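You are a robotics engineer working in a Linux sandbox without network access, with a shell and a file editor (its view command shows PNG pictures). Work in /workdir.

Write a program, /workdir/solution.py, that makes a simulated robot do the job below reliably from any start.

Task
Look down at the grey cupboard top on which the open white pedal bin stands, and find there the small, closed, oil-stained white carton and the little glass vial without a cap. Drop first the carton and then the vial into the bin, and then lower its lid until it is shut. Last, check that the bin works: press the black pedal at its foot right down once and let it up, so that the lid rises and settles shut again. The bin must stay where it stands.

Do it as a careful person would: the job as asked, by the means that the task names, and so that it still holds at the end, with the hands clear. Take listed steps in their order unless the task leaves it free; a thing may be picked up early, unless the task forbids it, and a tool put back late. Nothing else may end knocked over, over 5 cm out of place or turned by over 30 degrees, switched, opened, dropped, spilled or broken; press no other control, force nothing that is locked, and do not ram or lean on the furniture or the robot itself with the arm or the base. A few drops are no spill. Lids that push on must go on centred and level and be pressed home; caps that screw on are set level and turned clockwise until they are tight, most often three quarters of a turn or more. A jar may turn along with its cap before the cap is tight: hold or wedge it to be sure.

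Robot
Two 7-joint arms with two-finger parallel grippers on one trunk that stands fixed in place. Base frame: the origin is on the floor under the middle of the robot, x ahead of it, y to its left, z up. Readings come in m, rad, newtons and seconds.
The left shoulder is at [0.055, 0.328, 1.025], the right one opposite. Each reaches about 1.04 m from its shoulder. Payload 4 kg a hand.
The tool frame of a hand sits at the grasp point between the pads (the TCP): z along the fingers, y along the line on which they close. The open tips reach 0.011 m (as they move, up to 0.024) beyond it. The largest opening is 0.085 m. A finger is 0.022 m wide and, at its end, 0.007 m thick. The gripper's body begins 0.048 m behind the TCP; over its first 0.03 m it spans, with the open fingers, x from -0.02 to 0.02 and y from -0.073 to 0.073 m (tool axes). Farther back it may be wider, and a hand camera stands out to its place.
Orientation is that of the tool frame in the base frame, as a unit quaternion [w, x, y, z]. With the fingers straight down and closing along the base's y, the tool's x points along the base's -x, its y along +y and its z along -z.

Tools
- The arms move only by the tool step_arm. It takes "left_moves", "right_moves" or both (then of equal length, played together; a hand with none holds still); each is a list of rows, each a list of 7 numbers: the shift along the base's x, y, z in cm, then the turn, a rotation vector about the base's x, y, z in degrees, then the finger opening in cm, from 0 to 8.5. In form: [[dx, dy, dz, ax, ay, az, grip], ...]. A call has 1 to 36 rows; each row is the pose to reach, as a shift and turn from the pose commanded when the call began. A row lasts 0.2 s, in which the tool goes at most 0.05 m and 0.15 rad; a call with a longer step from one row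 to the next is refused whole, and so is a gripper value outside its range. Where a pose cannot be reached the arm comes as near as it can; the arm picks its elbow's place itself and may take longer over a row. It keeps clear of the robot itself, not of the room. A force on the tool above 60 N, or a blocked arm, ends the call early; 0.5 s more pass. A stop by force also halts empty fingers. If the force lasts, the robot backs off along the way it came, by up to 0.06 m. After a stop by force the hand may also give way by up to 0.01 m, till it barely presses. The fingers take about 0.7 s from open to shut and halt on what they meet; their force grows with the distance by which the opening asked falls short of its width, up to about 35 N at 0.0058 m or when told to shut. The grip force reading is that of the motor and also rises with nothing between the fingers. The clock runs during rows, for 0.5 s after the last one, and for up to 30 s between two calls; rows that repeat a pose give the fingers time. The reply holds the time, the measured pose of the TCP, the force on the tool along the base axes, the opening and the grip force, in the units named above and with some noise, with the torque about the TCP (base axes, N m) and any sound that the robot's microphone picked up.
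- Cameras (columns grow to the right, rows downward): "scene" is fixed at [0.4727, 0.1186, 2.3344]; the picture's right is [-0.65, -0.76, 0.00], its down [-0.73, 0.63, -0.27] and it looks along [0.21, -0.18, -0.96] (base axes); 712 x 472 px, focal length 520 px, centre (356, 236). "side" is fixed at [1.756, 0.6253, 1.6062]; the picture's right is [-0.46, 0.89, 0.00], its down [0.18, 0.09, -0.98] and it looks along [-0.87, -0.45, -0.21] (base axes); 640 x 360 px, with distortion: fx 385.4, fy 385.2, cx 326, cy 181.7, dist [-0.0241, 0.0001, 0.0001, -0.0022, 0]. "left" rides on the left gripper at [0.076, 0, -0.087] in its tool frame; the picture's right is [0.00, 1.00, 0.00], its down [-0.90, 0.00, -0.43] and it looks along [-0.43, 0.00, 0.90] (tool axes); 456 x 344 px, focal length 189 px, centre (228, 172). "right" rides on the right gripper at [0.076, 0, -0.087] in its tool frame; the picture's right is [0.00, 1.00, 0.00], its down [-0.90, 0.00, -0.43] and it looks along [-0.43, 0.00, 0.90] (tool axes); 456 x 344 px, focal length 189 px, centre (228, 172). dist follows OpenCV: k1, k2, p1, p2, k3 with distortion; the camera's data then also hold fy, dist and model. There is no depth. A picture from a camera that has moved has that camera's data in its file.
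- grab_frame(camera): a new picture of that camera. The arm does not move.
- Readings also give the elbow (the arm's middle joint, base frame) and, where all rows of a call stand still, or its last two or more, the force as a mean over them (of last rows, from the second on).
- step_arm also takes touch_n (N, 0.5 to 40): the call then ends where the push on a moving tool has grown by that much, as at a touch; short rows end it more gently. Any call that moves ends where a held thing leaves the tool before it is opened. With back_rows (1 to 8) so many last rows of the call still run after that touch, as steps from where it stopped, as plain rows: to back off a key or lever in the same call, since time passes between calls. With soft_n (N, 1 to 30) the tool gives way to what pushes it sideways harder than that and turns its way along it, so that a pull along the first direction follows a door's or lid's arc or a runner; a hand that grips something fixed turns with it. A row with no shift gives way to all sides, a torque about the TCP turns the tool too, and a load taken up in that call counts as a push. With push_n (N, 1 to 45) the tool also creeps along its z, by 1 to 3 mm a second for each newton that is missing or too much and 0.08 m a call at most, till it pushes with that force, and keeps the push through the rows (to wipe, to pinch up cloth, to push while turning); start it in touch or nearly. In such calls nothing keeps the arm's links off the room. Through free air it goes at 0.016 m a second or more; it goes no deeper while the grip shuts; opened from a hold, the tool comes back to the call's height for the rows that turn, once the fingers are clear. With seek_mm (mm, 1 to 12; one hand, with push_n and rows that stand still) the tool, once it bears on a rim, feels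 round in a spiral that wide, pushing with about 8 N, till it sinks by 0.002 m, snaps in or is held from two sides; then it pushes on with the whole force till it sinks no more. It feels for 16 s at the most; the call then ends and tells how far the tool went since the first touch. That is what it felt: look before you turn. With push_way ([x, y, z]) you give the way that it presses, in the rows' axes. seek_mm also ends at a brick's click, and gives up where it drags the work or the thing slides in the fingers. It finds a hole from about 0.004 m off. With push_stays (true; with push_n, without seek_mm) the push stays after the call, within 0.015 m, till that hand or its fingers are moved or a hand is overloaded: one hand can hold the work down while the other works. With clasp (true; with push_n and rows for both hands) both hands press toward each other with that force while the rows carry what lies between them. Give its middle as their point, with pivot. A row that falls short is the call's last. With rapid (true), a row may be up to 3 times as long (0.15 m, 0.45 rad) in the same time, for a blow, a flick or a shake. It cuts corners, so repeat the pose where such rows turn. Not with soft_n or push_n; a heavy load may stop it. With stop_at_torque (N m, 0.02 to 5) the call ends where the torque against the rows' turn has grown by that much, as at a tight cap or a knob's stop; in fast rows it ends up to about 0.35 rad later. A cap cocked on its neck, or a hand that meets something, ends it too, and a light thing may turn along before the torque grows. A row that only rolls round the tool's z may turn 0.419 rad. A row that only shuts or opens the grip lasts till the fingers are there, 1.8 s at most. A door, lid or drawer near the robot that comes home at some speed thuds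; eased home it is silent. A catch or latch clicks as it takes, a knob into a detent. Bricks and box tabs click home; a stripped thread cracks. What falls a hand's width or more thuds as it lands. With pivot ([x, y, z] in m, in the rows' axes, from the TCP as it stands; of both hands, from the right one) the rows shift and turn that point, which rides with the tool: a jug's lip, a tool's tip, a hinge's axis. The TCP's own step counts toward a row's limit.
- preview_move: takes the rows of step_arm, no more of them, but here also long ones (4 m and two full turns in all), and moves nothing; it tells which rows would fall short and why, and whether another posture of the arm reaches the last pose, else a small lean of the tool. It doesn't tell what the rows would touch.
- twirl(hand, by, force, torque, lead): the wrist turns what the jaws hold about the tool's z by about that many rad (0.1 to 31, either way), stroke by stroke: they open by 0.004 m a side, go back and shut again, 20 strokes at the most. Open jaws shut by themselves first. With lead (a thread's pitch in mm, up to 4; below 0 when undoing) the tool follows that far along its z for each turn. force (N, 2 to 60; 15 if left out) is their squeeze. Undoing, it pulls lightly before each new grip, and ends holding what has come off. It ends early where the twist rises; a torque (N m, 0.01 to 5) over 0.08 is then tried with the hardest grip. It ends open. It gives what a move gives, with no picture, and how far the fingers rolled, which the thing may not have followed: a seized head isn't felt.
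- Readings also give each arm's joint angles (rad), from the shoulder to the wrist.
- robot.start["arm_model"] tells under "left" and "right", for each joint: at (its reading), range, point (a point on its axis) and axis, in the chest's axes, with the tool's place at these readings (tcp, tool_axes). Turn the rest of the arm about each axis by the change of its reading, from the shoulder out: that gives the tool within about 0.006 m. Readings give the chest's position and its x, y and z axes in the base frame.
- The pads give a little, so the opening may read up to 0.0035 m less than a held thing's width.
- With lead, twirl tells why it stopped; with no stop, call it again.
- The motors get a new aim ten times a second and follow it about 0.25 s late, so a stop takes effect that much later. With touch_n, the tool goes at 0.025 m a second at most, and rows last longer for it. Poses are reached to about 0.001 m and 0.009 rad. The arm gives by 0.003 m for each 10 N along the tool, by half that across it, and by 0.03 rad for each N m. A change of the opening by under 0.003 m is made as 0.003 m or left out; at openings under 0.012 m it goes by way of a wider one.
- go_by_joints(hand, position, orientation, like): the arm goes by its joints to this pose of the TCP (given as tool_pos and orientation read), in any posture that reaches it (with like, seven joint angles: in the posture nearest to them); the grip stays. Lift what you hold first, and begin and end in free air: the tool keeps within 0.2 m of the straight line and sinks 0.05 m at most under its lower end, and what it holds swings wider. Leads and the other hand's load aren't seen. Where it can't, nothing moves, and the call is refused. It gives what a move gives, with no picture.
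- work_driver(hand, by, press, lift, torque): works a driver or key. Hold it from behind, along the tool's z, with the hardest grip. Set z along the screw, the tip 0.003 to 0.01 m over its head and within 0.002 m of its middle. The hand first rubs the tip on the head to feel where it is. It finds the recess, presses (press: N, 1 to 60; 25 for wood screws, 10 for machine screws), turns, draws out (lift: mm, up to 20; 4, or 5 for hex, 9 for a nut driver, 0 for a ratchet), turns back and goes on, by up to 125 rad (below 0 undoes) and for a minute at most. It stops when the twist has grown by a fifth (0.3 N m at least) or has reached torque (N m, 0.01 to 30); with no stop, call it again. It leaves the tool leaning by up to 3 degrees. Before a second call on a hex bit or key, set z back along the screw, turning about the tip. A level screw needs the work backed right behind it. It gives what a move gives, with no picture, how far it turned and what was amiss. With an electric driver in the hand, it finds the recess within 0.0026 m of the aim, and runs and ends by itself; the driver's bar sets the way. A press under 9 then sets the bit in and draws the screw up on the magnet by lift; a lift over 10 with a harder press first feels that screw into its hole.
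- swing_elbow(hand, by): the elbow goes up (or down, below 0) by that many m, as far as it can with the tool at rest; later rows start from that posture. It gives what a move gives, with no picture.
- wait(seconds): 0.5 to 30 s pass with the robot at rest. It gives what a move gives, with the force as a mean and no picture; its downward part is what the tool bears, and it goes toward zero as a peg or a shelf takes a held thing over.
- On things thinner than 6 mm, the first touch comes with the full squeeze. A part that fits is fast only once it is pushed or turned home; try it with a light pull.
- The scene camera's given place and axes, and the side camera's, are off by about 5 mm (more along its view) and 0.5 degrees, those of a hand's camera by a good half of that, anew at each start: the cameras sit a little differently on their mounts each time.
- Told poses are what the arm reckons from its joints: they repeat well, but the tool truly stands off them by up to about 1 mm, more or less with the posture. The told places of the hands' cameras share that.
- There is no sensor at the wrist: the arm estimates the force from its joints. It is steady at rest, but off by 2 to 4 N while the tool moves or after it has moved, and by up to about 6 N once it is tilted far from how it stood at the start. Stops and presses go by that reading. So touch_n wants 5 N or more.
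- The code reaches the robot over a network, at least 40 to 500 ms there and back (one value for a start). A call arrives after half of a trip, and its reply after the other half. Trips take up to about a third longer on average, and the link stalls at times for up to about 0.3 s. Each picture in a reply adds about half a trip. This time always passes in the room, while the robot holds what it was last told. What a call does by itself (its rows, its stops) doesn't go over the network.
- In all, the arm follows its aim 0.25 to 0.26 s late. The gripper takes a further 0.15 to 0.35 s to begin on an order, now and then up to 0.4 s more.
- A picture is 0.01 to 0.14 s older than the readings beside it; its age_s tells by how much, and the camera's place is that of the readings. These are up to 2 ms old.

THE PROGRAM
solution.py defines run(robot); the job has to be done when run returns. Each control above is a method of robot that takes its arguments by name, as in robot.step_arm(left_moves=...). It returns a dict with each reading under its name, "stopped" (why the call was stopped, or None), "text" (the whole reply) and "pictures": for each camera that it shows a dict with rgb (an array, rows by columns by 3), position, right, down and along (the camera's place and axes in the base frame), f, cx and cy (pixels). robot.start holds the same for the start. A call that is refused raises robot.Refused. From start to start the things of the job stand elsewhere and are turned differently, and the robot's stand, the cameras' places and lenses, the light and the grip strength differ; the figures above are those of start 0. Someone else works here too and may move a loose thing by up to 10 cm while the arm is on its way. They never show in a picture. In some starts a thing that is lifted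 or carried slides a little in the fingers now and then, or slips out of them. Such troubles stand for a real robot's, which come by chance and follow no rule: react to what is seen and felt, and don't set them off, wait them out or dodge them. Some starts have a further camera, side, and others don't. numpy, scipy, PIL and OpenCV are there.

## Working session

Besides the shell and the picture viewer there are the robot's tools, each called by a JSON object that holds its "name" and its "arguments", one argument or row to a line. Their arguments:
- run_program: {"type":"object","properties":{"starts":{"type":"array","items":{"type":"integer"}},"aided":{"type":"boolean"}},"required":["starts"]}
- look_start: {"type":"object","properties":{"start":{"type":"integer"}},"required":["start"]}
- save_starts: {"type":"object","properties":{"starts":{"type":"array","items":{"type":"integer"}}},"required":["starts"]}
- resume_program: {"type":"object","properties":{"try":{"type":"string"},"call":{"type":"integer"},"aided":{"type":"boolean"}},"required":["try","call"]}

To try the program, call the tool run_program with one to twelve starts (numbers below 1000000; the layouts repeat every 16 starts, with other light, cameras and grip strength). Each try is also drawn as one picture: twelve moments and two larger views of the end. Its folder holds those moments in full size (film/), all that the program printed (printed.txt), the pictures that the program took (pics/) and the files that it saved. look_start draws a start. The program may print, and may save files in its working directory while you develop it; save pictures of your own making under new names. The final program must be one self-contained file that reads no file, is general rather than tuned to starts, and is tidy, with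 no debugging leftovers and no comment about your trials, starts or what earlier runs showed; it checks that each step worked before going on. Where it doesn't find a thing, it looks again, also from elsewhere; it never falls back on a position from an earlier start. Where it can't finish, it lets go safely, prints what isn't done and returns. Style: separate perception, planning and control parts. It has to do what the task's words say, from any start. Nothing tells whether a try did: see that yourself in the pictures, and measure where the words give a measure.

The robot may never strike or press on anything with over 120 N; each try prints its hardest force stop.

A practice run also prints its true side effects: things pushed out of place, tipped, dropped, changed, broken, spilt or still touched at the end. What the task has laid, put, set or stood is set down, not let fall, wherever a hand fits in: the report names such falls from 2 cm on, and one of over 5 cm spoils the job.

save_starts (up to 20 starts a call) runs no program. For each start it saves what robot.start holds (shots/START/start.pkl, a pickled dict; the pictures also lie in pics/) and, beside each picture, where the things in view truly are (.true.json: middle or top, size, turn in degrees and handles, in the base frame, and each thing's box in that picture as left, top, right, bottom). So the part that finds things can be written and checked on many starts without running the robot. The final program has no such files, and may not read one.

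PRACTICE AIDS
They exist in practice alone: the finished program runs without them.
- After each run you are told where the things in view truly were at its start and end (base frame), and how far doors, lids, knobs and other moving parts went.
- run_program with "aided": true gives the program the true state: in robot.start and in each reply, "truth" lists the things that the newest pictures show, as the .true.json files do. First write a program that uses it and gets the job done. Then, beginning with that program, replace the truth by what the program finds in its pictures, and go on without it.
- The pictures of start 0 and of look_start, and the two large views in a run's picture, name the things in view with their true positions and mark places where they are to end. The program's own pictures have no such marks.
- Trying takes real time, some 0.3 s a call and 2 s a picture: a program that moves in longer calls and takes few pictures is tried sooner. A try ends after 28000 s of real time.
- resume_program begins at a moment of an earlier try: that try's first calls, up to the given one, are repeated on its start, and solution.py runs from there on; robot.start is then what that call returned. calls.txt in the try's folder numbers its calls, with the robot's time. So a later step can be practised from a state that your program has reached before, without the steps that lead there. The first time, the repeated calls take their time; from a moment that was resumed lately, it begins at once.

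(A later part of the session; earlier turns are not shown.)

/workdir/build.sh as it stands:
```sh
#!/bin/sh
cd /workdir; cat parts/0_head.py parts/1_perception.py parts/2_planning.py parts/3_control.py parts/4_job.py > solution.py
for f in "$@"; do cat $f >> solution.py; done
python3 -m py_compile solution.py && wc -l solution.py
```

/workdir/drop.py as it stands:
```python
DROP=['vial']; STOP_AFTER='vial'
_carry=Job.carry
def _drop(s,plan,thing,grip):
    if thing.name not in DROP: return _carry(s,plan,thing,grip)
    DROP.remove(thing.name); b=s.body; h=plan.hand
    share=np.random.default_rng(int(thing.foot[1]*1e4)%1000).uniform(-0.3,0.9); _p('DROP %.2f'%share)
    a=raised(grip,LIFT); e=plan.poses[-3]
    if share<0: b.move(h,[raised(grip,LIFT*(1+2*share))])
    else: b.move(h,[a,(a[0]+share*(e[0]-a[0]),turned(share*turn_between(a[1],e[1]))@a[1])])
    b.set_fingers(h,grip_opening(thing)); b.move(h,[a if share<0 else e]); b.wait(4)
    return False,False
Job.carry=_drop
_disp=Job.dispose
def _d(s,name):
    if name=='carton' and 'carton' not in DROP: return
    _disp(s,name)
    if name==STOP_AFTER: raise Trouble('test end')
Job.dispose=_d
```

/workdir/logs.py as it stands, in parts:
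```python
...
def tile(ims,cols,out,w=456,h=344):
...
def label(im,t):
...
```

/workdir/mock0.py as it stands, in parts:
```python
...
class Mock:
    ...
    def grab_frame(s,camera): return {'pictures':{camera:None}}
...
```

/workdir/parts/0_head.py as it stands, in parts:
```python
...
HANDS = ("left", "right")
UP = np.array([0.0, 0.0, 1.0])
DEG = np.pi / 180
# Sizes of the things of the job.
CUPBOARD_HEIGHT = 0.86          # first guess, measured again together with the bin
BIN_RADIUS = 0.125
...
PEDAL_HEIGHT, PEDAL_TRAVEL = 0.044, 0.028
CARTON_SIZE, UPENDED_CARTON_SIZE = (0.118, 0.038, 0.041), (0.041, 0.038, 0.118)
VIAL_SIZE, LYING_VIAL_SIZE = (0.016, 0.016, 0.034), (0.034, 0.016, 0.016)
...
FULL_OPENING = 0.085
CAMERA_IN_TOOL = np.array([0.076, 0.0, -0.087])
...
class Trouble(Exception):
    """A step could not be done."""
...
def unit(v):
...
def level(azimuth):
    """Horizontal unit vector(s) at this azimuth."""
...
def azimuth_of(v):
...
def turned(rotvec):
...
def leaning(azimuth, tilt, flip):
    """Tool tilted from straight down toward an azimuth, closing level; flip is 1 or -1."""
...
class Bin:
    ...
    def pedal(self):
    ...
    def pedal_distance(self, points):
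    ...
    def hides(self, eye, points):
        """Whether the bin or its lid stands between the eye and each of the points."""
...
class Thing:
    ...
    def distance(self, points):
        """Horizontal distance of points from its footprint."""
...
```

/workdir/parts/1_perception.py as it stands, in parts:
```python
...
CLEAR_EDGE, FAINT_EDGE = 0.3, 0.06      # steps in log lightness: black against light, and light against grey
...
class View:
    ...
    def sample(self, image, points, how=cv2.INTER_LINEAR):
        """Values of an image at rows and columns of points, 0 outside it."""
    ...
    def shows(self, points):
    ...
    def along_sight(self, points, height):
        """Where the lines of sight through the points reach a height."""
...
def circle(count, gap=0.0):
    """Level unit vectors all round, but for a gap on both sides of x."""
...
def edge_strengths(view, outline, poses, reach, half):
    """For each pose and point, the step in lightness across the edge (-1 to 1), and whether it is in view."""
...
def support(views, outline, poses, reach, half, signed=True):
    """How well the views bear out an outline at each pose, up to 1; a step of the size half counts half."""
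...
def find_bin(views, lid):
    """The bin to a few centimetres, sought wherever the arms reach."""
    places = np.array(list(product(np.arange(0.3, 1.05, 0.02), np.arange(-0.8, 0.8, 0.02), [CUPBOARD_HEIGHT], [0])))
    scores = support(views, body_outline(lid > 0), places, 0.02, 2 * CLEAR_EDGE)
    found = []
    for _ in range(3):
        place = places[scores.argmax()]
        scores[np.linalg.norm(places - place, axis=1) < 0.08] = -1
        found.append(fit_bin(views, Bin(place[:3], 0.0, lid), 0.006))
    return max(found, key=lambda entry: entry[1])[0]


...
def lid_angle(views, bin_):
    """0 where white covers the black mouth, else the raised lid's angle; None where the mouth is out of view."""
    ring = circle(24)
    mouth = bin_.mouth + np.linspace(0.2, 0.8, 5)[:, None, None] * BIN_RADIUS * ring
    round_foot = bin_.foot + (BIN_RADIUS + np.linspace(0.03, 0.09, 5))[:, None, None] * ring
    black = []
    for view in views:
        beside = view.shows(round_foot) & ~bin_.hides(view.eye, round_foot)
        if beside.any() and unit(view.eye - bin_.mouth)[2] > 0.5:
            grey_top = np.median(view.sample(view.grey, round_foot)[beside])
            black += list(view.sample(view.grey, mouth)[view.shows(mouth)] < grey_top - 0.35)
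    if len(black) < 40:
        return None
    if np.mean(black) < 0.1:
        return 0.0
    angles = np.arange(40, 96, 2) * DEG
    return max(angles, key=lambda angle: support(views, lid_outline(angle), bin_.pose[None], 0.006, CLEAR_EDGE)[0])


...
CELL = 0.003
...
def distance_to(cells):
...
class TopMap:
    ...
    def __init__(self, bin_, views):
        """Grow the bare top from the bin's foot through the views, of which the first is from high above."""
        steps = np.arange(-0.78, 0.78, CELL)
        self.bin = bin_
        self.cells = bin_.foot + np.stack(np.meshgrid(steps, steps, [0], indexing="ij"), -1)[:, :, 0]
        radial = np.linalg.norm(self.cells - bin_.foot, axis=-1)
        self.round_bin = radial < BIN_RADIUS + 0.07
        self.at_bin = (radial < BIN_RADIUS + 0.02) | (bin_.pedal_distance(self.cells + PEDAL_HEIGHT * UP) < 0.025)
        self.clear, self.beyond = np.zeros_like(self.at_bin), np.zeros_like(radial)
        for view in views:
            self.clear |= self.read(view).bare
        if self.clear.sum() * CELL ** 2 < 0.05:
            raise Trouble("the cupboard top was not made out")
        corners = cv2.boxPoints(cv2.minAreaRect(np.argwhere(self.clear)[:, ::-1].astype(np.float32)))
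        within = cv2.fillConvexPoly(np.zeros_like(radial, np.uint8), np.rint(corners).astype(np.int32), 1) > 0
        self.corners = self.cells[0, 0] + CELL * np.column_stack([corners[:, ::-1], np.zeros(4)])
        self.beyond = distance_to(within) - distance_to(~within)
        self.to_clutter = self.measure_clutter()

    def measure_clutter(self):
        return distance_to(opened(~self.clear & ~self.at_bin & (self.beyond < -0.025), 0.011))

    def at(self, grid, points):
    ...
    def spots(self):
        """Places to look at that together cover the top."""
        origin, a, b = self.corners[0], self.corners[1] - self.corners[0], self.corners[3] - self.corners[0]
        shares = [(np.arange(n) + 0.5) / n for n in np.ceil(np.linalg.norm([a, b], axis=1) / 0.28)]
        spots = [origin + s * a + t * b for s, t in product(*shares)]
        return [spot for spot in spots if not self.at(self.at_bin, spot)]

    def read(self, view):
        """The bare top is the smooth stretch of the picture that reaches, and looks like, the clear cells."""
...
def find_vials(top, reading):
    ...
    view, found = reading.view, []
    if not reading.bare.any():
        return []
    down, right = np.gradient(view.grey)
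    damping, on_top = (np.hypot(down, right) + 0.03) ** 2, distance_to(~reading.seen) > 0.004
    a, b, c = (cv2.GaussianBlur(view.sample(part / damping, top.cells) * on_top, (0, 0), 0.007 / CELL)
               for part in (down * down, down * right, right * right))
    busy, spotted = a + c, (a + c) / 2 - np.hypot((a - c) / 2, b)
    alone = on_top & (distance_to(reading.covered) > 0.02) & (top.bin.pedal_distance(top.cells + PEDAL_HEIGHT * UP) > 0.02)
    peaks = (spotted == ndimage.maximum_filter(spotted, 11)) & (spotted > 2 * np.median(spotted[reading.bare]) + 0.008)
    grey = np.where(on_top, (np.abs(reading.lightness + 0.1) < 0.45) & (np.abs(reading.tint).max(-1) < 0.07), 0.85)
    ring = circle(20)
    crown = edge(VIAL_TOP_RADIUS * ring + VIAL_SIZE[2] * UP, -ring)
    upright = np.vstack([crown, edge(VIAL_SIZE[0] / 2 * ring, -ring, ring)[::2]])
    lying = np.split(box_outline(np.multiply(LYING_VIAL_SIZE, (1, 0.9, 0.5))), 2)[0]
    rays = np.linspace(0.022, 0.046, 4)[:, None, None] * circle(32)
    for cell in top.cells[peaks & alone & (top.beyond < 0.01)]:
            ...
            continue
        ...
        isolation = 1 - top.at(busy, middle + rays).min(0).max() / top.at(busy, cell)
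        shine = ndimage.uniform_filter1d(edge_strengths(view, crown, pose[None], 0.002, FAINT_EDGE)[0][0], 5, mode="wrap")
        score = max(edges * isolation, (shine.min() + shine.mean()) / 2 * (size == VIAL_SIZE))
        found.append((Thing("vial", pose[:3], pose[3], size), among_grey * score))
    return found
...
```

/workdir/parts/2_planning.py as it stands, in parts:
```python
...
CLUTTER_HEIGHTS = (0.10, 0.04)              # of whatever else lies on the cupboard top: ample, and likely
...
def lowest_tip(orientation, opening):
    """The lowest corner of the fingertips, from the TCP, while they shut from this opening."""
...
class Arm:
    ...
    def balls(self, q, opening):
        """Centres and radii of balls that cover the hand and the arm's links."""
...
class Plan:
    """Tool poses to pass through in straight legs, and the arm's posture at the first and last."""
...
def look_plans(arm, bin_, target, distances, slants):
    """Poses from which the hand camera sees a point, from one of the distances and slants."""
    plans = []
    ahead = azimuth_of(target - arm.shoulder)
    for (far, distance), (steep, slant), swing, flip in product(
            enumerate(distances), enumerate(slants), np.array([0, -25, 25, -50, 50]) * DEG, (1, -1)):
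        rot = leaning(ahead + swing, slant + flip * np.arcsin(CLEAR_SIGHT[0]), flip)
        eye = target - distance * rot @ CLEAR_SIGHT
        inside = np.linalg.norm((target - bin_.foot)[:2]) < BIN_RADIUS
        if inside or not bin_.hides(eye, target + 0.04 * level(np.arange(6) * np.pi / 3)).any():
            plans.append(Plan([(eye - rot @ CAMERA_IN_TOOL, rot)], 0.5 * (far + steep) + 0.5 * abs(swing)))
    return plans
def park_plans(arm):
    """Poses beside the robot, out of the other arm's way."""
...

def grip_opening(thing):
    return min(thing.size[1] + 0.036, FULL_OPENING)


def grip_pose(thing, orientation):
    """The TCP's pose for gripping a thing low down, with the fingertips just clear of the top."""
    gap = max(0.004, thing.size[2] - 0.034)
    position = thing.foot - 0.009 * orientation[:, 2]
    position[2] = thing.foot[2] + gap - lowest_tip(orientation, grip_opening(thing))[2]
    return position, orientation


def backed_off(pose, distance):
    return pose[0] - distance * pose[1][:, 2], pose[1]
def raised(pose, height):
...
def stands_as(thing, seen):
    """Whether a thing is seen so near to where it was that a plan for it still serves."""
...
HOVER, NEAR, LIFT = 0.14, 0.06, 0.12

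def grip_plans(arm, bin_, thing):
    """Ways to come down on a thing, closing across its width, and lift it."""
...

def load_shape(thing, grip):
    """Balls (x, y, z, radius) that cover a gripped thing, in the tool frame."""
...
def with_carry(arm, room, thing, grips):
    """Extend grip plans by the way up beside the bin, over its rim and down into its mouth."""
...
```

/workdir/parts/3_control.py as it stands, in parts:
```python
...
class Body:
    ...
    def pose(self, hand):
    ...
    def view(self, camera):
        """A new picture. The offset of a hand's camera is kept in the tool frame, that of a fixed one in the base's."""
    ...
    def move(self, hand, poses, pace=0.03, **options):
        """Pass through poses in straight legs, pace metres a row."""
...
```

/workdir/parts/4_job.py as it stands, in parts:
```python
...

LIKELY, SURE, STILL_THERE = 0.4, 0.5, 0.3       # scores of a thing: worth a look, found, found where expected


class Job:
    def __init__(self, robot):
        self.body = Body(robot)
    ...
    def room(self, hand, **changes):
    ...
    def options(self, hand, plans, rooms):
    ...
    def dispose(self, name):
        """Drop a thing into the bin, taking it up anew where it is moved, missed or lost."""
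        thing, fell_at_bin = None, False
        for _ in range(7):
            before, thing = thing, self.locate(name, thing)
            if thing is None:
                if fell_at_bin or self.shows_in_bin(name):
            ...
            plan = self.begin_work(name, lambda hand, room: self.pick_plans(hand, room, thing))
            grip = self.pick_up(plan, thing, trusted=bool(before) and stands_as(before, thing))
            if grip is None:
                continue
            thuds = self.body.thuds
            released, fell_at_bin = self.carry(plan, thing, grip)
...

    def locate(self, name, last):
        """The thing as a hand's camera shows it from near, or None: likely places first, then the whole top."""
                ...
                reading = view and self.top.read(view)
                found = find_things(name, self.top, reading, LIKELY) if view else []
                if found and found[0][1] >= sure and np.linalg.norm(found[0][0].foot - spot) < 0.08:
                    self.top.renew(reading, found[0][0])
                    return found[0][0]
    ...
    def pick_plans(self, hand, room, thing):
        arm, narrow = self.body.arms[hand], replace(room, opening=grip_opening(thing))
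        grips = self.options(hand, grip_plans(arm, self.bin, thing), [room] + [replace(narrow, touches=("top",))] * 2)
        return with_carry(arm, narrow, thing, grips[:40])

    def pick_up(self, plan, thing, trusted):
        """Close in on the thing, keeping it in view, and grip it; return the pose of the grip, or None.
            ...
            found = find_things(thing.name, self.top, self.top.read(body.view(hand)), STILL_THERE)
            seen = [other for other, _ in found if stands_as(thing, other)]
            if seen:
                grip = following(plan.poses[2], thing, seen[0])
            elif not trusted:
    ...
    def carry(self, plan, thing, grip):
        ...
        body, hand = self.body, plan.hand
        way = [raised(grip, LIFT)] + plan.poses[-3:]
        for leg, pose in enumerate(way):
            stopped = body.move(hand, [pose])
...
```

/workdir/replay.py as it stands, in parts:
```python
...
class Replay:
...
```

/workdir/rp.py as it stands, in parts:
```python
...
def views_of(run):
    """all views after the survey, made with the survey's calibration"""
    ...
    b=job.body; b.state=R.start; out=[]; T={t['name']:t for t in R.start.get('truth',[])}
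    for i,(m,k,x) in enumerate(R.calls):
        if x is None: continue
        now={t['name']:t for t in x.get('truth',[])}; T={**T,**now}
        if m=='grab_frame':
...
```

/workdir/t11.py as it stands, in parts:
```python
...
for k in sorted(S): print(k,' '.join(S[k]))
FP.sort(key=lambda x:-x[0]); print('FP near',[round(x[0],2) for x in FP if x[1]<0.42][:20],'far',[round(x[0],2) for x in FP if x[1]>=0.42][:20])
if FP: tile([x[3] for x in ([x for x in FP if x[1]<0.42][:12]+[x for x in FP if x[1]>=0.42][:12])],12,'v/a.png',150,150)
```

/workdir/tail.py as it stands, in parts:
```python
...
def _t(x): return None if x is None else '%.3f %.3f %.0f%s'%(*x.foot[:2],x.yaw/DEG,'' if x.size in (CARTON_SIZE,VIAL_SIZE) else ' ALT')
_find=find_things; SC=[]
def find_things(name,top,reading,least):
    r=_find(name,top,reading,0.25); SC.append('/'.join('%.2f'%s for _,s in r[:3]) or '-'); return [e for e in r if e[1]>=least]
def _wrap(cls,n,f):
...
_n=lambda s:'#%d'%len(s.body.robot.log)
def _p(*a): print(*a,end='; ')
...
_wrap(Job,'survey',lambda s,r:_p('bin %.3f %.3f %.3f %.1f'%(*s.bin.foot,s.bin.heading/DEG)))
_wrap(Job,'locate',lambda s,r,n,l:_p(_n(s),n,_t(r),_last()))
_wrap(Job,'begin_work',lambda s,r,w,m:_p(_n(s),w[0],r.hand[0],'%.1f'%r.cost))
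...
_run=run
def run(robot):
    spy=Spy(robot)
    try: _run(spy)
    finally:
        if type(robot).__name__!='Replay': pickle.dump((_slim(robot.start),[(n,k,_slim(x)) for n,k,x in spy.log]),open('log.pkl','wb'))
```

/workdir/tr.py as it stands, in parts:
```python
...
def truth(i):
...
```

View /workdir/v/a.png

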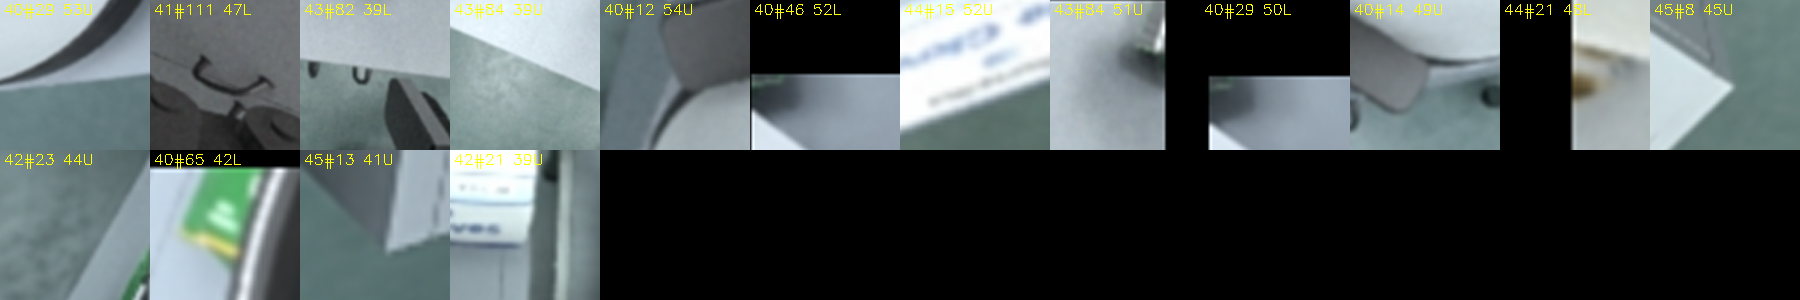

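```bash
cd /workdir && python3 - <<'E'
p='parts/1_perception.py'; s=open(p).read()
s=s.replace("""    alone = on_top & (distance_to(reading.covered) > 0.02) & (top.bin.pedal_distance(top.cells + PEDAL_HEIGHT * UP) > 0.02)
""","""    pedal = top.bin.pedal_distance(view.along_sight(top.cells, top.bin.pedal[2])) < 0.005
    alone = on_top & (distance_to(reading.covered | pedal | ~view.shows(top.cells)) > 0.02)
""")
s=s.replace("""        shine = ndimage.uniform_filter1d(edge_strengths(view, crown, pose[None], 0.002, FAINT_EDGE)[0][0], 5, mode="wrap")
        score = max(edges * isolation, (shine.min() + shine.mean()) / 2 * (size == VIAL_SIZE))
""","""        if size == VIAL_SIZE:
            shine = edge_strengths(view, crown, pose[None], 0.002, FAINT_EDGE)[0][0]
            score = max(edges * isolation, (ndimage.uniform_filter1d(shine, 5, mode="wrap").min() + shine.mean()) / 2)
        else:
            score = (edges + support([view], lying, pose[None], 0.002, FAINT_EDGE)[0]) / 2 * max(isolation, 0) ** 0.5
""")
open(p,'w').write(s)

p='parts/2_planning.py'; s=open(p).read()
s=s.replace("""    plans = []
    ahead = azimuth_of(target - arm.shoulder)
""","""    plans = []
    ahead = azimuth_of(target - arm.shoulder)
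    round_it = target + 0.04 * circle(8)
    round_it = round_it[np.linalg.norm((round_it - bin_.foot)[:, :2], axis=1) > BIN_RADIUS + 0.01]
""")
s=s.replace("""        inside = np.linalg.norm((target - bin_.foot)[:2]) < BIN_RADIUS
        if inside or not bin_.hides(eye, target + 0.04 * level(np.arange(6) * np.pi / 3)).any():
""","""        if not bin_.hides(eye, round_it).any():
""")
s=s.replace("np.array([0, -25, 25, -50, 50]) * DEG, (1, -1)):","np.array([0, -25, 25, -50, 50, -80, 80]) * DEG, (1, -1)):")
a=s.index('def grip_opening'); b=s.index('def backed_off')
s=s[:a]+'''def grip_opening(thing):
    return min(thing.size[1] + 0.036, FULL_OPENING)


def grip_pose(thing, orientation, short):
    """The TCP's pose for gripping a thing low down, so far short of its middle, the tips just clear of the top."""
    gap = max(0.004, thing.size[2] - 0.034)
    position = thing.foot - 0.009 * orientation[:, 2] - short
    position[2] = thing.foot[2] + gap - lowest_tip(orientation, grip_opening(thing))[2]
    return position, orientation


'''+s[b:]
a=s.index('def grip_plans'); b=s.index('def load_shape')
s=s[:a]+'''def grip_plans(arm, bin_, thing, cramped):
    """Ways to come down on a thing, closing across its width, and lift it; where cramped, by its near end."""
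    if thing.round:
        ways = azimuth_of(thing.foot - arm.shoulder) + np.arange(-90, 91, 22.5) * DEG
    else:
        ways = thing.yaw + np.array([0, 180, 90, 270] if thing.size == UPENDED_CARTON_SIZE else [0, 180]) * DEG
    leans = np.array([0, -10, 10, -20, 20, -32, 32] if thing.name == "carton" else [0]) * DEG
    short = cramped * max(0.009, 0.28 * thing.size[0])
    plans = []
    for way, tilt, lean, flip in product(ways, np.array([0, 12, 24, 36, 48, 60]) * DEG, leans, (1, -1)):
        grip = grip_pose(thing, turned(lean * level(way)) @ leaning(way, tilt, flip), short * level(way))
        hover = backed_off(grip, HOVER)
        if not bin_.hides(hover[0] + hover[1] @ CAMERA_IN_TOOL, thing.foot[None]).any():
            plans.append(Plan([hover, backed_off(grip, NEAR), grip, raised(grip, LIFT)], 1.2 * tilt ** 2 + 6 * abs(lean)))
    return plans


'''+s[b:]
open(p,'w').write(s)

s=open('rp.py').read()
s=s.replace("    for i,(m,k,x) in enumerate(R.calls):\n        if x is None: continue\n","""    aided=bool(T)
    if not aided:
        from tr import truth
        T=truth(int(run.split('start')[1])%16)
    for i,(m,k,x) in enumerate(R.calls):
        if x is None: continue
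        if not aided and m=='step_arm':
            g=(k.get('left_moves') or k.get('right_moves'))[0][6]
            if g<4.0: T={a:b for a,b in T.items() if a!=('oil-stained carton' if g>0 else 'capless vial')}
""")
open('rp.py','w').write(s)
E
sed -i "s/\[round(x\[0\],2) for/[int(x[0]*100) for/g" t11.py; python3 t11.py vial '015*' '014*'
```

```text
farL -
farU 80/6 69 74/12 60 49/5 56 80 80 75 72 - 65 80 73 73 73 70 - 69 71 74 75 68 26!/19
nearL 81! 79! 80! 66 68 66 62 65 63 -(42#83) 62 62 61 -(43#87) 62 60/5 52 59 53 56
nearU 71 80 60 75 79 81 78 76 75 72 77 75 75 83 59 73 74 43(42#34) 73 77 44(42#44) 79 78 65 73 81 78 77 73 77 79 75 77 75
sceneU 78 78 80 73 79 45 73
FP near [53, 39, 39] far [77, 60, 57, 52, 51, 51, 49, 48, 47, 45, 44, 41, 41, 40, 39, 39]
```

View /workdir/v/a.png

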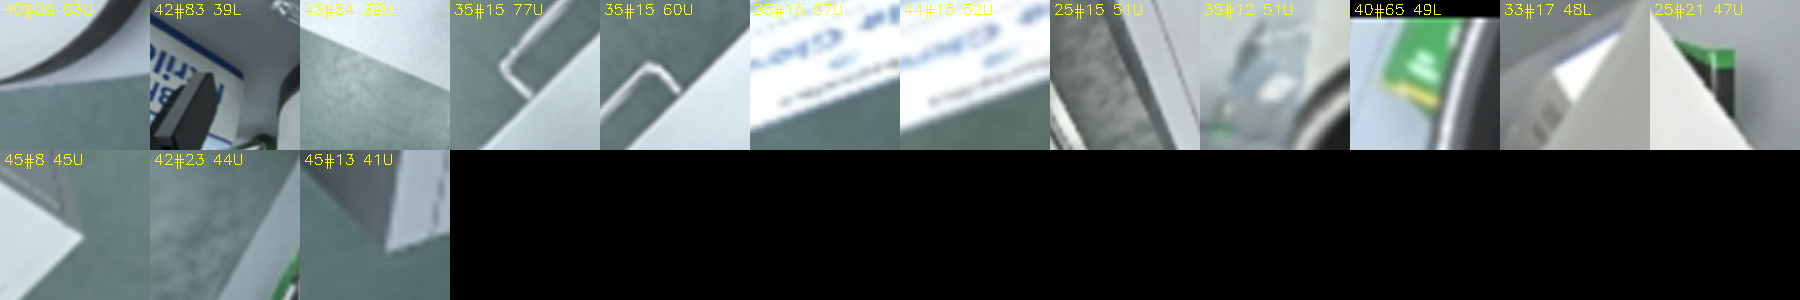

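```bash
cd /workdir && cat > t12.py <<'E'
exec(open('rp.py').read())
import glob
ims=[]
def showtop(top,v):
    im=np.clip(np.exp(v.sample(v.colour,top.cells))-25,0,255)
    im[top.clear]=im[top.clear]*0.7+np.array([0,70,0]); c=top.to_clutter==0; im[c]=im[c]*0.7+np.array([70,0,0])
    im[np.abs(top.beyond)<0.004]=(255,255,0)
    return im.astype(np.uint8)
for r in sorted(sum([glob.glob('runs/'+a) for a in sys.argv[1:]],[])):
    r=r[5:]; B,top,V,sv=views_of(r)
    d=np.linalg.norm(top.corners[[1,3]]-top.corners[0],axis=1)
    ims.append(label(showtop(top,[o[2] for o in sv if o[1]=='scene'][-1]),r[9:]+' %.2f %.2f'%(min(d),max(d))))
tile(ims,5,'v/a.png',330,330)
E
python3 t12.py '015*' '014*'
```

```text
(no output)
```

View /workdir/v/a.png

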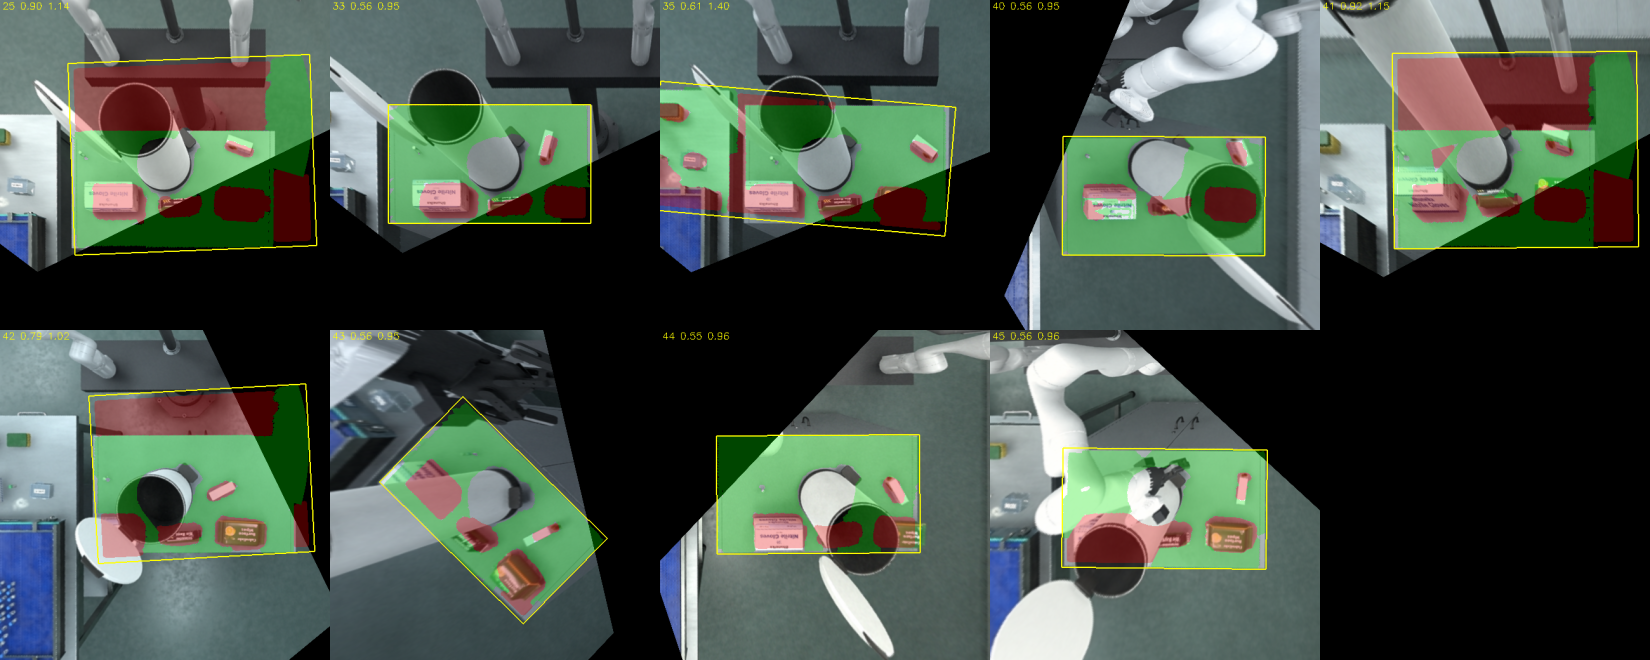

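```bash
cd /workdir && python3 - <<'E'
p='parts/0_head.py'; s=open(p).read()
s=s.replace("CUPBOARD_HEIGHT = 0.86          # first guess, measured again together with the bin","CUPBOARD_SIZE = (0.955, 0.555, 0.86)        # the height is measured again together with the bin")
open(p,'w').write(s)
p='parts/1_perception.py'; s=open(p).read()
s=s.replace("[CUPBOARD_HEIGHT]","CUPBOARD_SIZE[2:]")
a=s.index("        for view in views:\n            self.clear |="); b=s.index("    def measure_clutter")
s=s[:a]+'''        votes = np.zeros_like(radial)
        for view in views:
            reading = self.read(view)
            votes += reading.bare - 0.3 * (reading.seen & ~reading.bare)
            self.clear |= reading.bare
        self.cupboard = self.fit_cupboard(votes)
        within = self.cupboard.distance(self.cells) == 0
        self.clear &= within
        if self.clear.sum() * CELL ** 2 < 0.05:
            raise Trouble("the cupboard top was not made out")
        self.beyond = distance_to(within) - distance_to(~within)
        self.to_clutter = self.measure_clutter()

    def fit_cupboard(self, votes):
        """The cupboard, placed and turned so that its top takes in the most votes."""
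        fits, size = [], np.rint(np.divide(CUPBOARD_SIZE[:2], 2 * CELL)).astype(int)
        for yaw in np.arange(0, 180, 1.5) * DEG:
            cells = self.bin.foot + (self.cells[::2, ::2] - self.bin.foot) @ turned(yaw * UP).T
            sums = ndimage.uniform_filter(self.at(votes, cells), size, mode="constant")
            fits.append((sums.max(), Thing("cupboard", cells.reshape(-1, 3)[sums.argmax()], yaw, CUPBOARD_SIZE)))
        return max(fits, key=lambda fit: fit[0])[1]

'''+s[b:]
a=s.index("        origin, a, b = self.corners[0]"); b=s.index("        return [spot for spot in spots if not")
s=s[:a]+'''        shares = np.array(list(product((-0.125, 0.125, -0.375, 0.375), (-0.25, 0.25), [0])))
        spots = self.cupboard.foot + shares * CUPBOARD_SIZE @ turned(self.cupboard.yaw * UP).T
'''+s[b:]
s=s.replace("Grow the bare top from the bin's foot through the views, of which the first is from high above.","Grow the bare top from the bin's foot through the views.")
open(p,'w').write(s)
E
sed -i "s/    d=np.linalg.norm(top.corners.*/    c=top.cupboard/; s/' %.2f %.2f'%(min(d),max(d))/' %.2f %.2f %.0f'%(*c.foot[:2],c.yaw\/DEG)/" t12.py; python3 t12.py '015*' '014*'
```

```text
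(no output)
```

View /workdir/v/a.png

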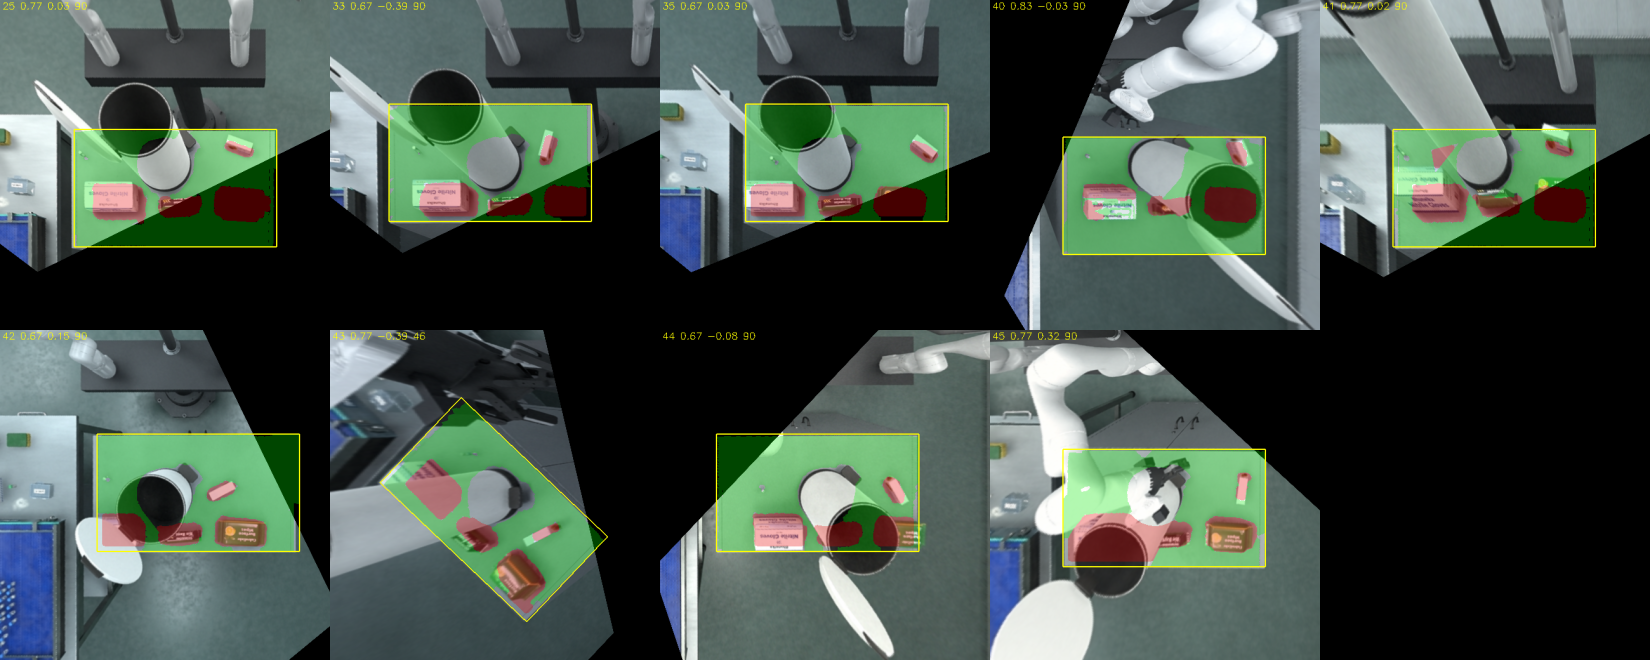

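```bash
cd /workdir && python3 - <<'E'
p='parts/2_planning.py'; s=open(p).read()
s=s.replace("""        ways = thing.yaw + np.array([0, 180, 90, 270] if thing.size == UPENDED_CARTON_SIZE else [0, 180]) * DEG
""","""        lengthwise = cramped and thing.size[0] < grip_opening(thing) - 0.015
        ways = thing.yaw + np.arange(0, 360, 90 if lengthwise else 180) * DEG
""")
s=s.replace("""            plans.append(Plan([hover, backed_off(grip, NEAR), grip, raised(grip, LIFT)], 1.2 * tilt ** 2 + 6 * abs(lean)))""",
"""            plans.append(Plan([hover, backed_off(grip, NEAR), grip, raised(grip, LIFT)],
                              1.2 * tilt ** 2 + 6 * abs(lean) + 2 * cramped))""")
s=s.replace('''"""Ways to come down on a thing, closing across its width, and lift it; where cramped, by its near end."""''','''"""Ways to come down on a thing, grip it across its middle and lift it; where cramped, by its near end."""''')
open(p,'w').write(s)

p='parts/4_job.py'; s=open(p).read()
s=s.replace("LIKELY, SURE, STILL_THERE = 0.4, 0.5, 0.3 ","LIKELY, SURE, STILL_THERE = 0.4, 0.5, 0.15")
s=s.replace("""        grips = self.options(hand, grip_plans(arm, self.bin, thing), [room] + [replace(narrow, touches=("top",))] * 2)
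        return with_carry(arm, narrow, thing, grips[:40])
""","""        rooms, plans = [room] + [replace(narrow, touches=("top",))] * 2, []
        for cramped in (False, True):
            grips = self.options(hand, grip_plans(arm, self.bin, thing, cramped), rooms)
            plans += with_carry(arm, narrow, thing, grips[:40])
            if any(plan.cost < 4 for plan in plans):
                break
        return plans
""")
s=s.replace("""            seen = [other for other, _ in found if stands_as(thing, other)]
            if seen:
""","""            seen = [other for other, _ in found if np.linalg.norm(other.foot - thing.foot) < 0.12]
            if seen and stands_as(thing, seen[0]):
""")
s=s.replace("""        thing, fell_at_bin = None, False
        for _ in range(7):
            before, thing = thing, self.locate(name, thing)
""","""        thing, fell_at_bin, misses = None, False, []
        for _ in range(9):
            thing = self.locate(name, thing, [missed for missed in misses if times_among(missed, misses) > 2])
""")
s=s.replace("""            grip = self.pick_up(plan, thing, trusted=bool(before) and stands_as(before, thing))
            if grip is None:
                continue
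""","""            grip = self.pick_up(plan, thing, trusted=times_among(thing, misses) > 0)
            if grip is None:
                misses.append(thing)
                continue
""")
s=s.replace("    def locate(self, name, last):","    def locate(self, name, last, phantoms):")
s=s.replace("""                found = find_things(name, self.top, reading, LIKELY) if view else []
""","""                found = find_things(name, self.top, reading, LIKELY) if view else []
                found = [entry for entry in found if not times_among(entry[0], phantoms)]
""")
s=s.replace("""class Job:
""","""def times_among(thing, others):
    return sum(np.linalg.norm(thing.foot - other.foot) < 0.015 for other in others)


class Job:
""")
open(p,'w').write(s)
s=open('tail.py').read()
s=s.replace("lambda s,r,n,l:_p(_n(s),n,_t(r)","lambda s,r,n,*l:_p(_n(s),n,_t(r)").replace("r=_find(name,top,reading,0.25)","r=_find(name,top,reading,0.1)")
open('tail.py','w').write(s)
E
cat > t13.py <<'E'
exec(open('rp.py').read())
import time
rng=np.random.default_rng(1)
name=sys.argv[1]
for r in sys.argv[2:]:
    B,top,V,sv=views_of(r); R=Replay(r); job=Job(R); job.bin=B; job.top=top
    job.body.state=[x for m,k,x in R.calls[:sv[-1][0]] if m=='go_by_joints'][-1]
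    for h in HANDS:
        arm=job.body.arms[h]; p=job.options(h,park_plans(arm),[job.room(h)])[0]; c,rr=arm.balls(p.first[None],0.085); job.parked[h]=(c[0],rr)
    out=[]
    for az in ((95,) if name=='carton' else (250,)):
      for rel in (0,45,90):
        for gap in ((0.002,0.015,0.03,0.05) if name=='carton' else (0.0,0.006,0.015)):
            size=CARTON_SIZE if name=='carton' else LYING_VIAL_SIZE
            d=0.125
            while Thing(name,B.foot+d*level(az*DEG),(az+rel)*DEG,size).distance(B.foot)<0.125+gap: d+=0.001
            t=Thing(name,B.foot+d*level(az*DEG),(az+rel)*DEG,size)
            top.to_clutter=top.measure_clutter() if name!='carton' else np.where(np.linalg.norm(top.cells-t.foot,axis=-1)<0.2,np.maximum(top.to_clutter,0.1),top.to_clutter)
            t0=time.time()
            for ch in CLUTTER_HEIGHTS:
                ps=[p for h in HANDS for p in job.pick_plans(h,job.room(h,clutter_height=ch),t)]
                if ps: break
            lk=sum(len(job.options(h,look_plans(job.body.arms[h],B,t.foot+0.02*UP,(0.28,0.35,0.45),np.array((15,30,45))*DEG),[job.room(h)])) for h in HANDS)
            out.append('%d/%d:%s%s'%(rel,gap*1000,'%.1f'%min(p.cost for p in ps) if ps else 'X','' if lk else 'nolook'))
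    print(r[9:],' '.join(out),'%.0fs'%(time.time()-t0),flush=True)
E
(python3 t13.py vial 015_start42 015_start44 > o1.txt 2>&1 &); python3 t13.py carton 015_start42 015_start44; sleep 5; cat o1.txt
```

```text
42 0/2:X 0/15:2.3 0/30:1.8 0/50:1.7 45/2:3.3 45/15:1.8 45/30:1.5 45/50:1.5 90/2:X 90/15:X 90/30:6.0 90/50:3.6 11s
44 0/2:X 0/15:2.3 0/30:1.8 0/50:1.7 45/2:3.2 45/15:1.6 45/30:1.5 45/50:1.5 90/2:X 90/15:X 90/30:6.0 90/50:3.6 10s
42 0/0:3.7 0/6:2.7 0/15:2.4 45/0:X 45/6:7.5 45/15:4.5 90/0:5.6 90/6:4.5 90/15:4.4 3s
44 0/0:3.7 0/6:2.7 0/15:2.1 45/0:X 45/6:7.5 45/15:4.6 90/0:6.1 90/6:4.6 90/15:4.1 4s
```

```bash
cd /workdir && python3 - <<'E'
p='parts/2_planning.py'; s=open(p).read()
s=s.replace("""            plans.append(Plan([hover, backed_off(grip, NEAR), grip, raised(grip, LIFT)],
                              1.2 * tilt ** 2 + 6 * abs(lean) + 2 * cramped))""","""            plans.append(Plan([hover, backed_off(grip, NEAR), grip, (grip[0] + lift, grip[1])],
                              1.2 * tilt ** 2 + 6 * abs(lean) + 2 * cramped))""")
s=s.replace("""    short = cramped * max(0.009, 0.28 * thing.size[0])
""","""    short = cramped * max(0.009, 0.28 * thing.size[0])
    lift = LIFT * UP + cramped * 0.03 * unit(thing.foot - bin_.foot)
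""")
open(p,'w').write(s)
p='parts/4_job.py'; s=open(p).read()
s=s.replace("        way = [raised(grip, LIFT)] + plan.poses[-3:]\n","        way = plan.poses[3:]\n")
open(p,'w').write(s)
s=open('drop.py').read()
s=s.replace("DROP=['vial']; STOP_AFTER='vial'","DROP=['carton','vial']; STOP_AFTER='vial'")
s=s.replace("np.random.default_rng(int(thing.foot[1]*1e4)%1000).uniform(-0.3,0.9)","np.random.default_rng(int(thing.foot[1]*1e6)%1000).uniform(0,1.25)")
s=s.replace("    else: b.move(h,[a,(a[0]","    elif share>1: b.move(h,[a,e,(e[0]+(share-1)*2*(plan.poses[-2][0]-e[0]),e[1])])\n    else: b.move(h,[a,(a[0]")
s=s.replace("    return False,False\n","    t=[x for x in b.robot.grab_frame(camera='scene').get('truth',[]) if x['name'].endswith(thing.name) and 'green' not in x['name']]; _p([(x['centre'],x['yaw'],x.get('tilt')) for x in t][:1])\n    return False,False\n")
s=s.replace("    if name=='carton' and 'carton' not in DROP: return\n    _disp(s,name)\n","    if name=='carton' and 'carton' not in DROP: return\n    try: _disp(s,name)\n    except Trouble as e: _p('TROUBLE',e)\n")
s=s.replace("raise Trouble('test end')","s.shut_lid=s.try_pedal=None; raise SystemError")
s+='''_r2=run
def run(robot):
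    try: _r2(robot)
    except SystemError: pass
'''
open('drop.py','w').write(s)
E
./build.sh tail.py drop.py
```

```text
1545 solution.py
```

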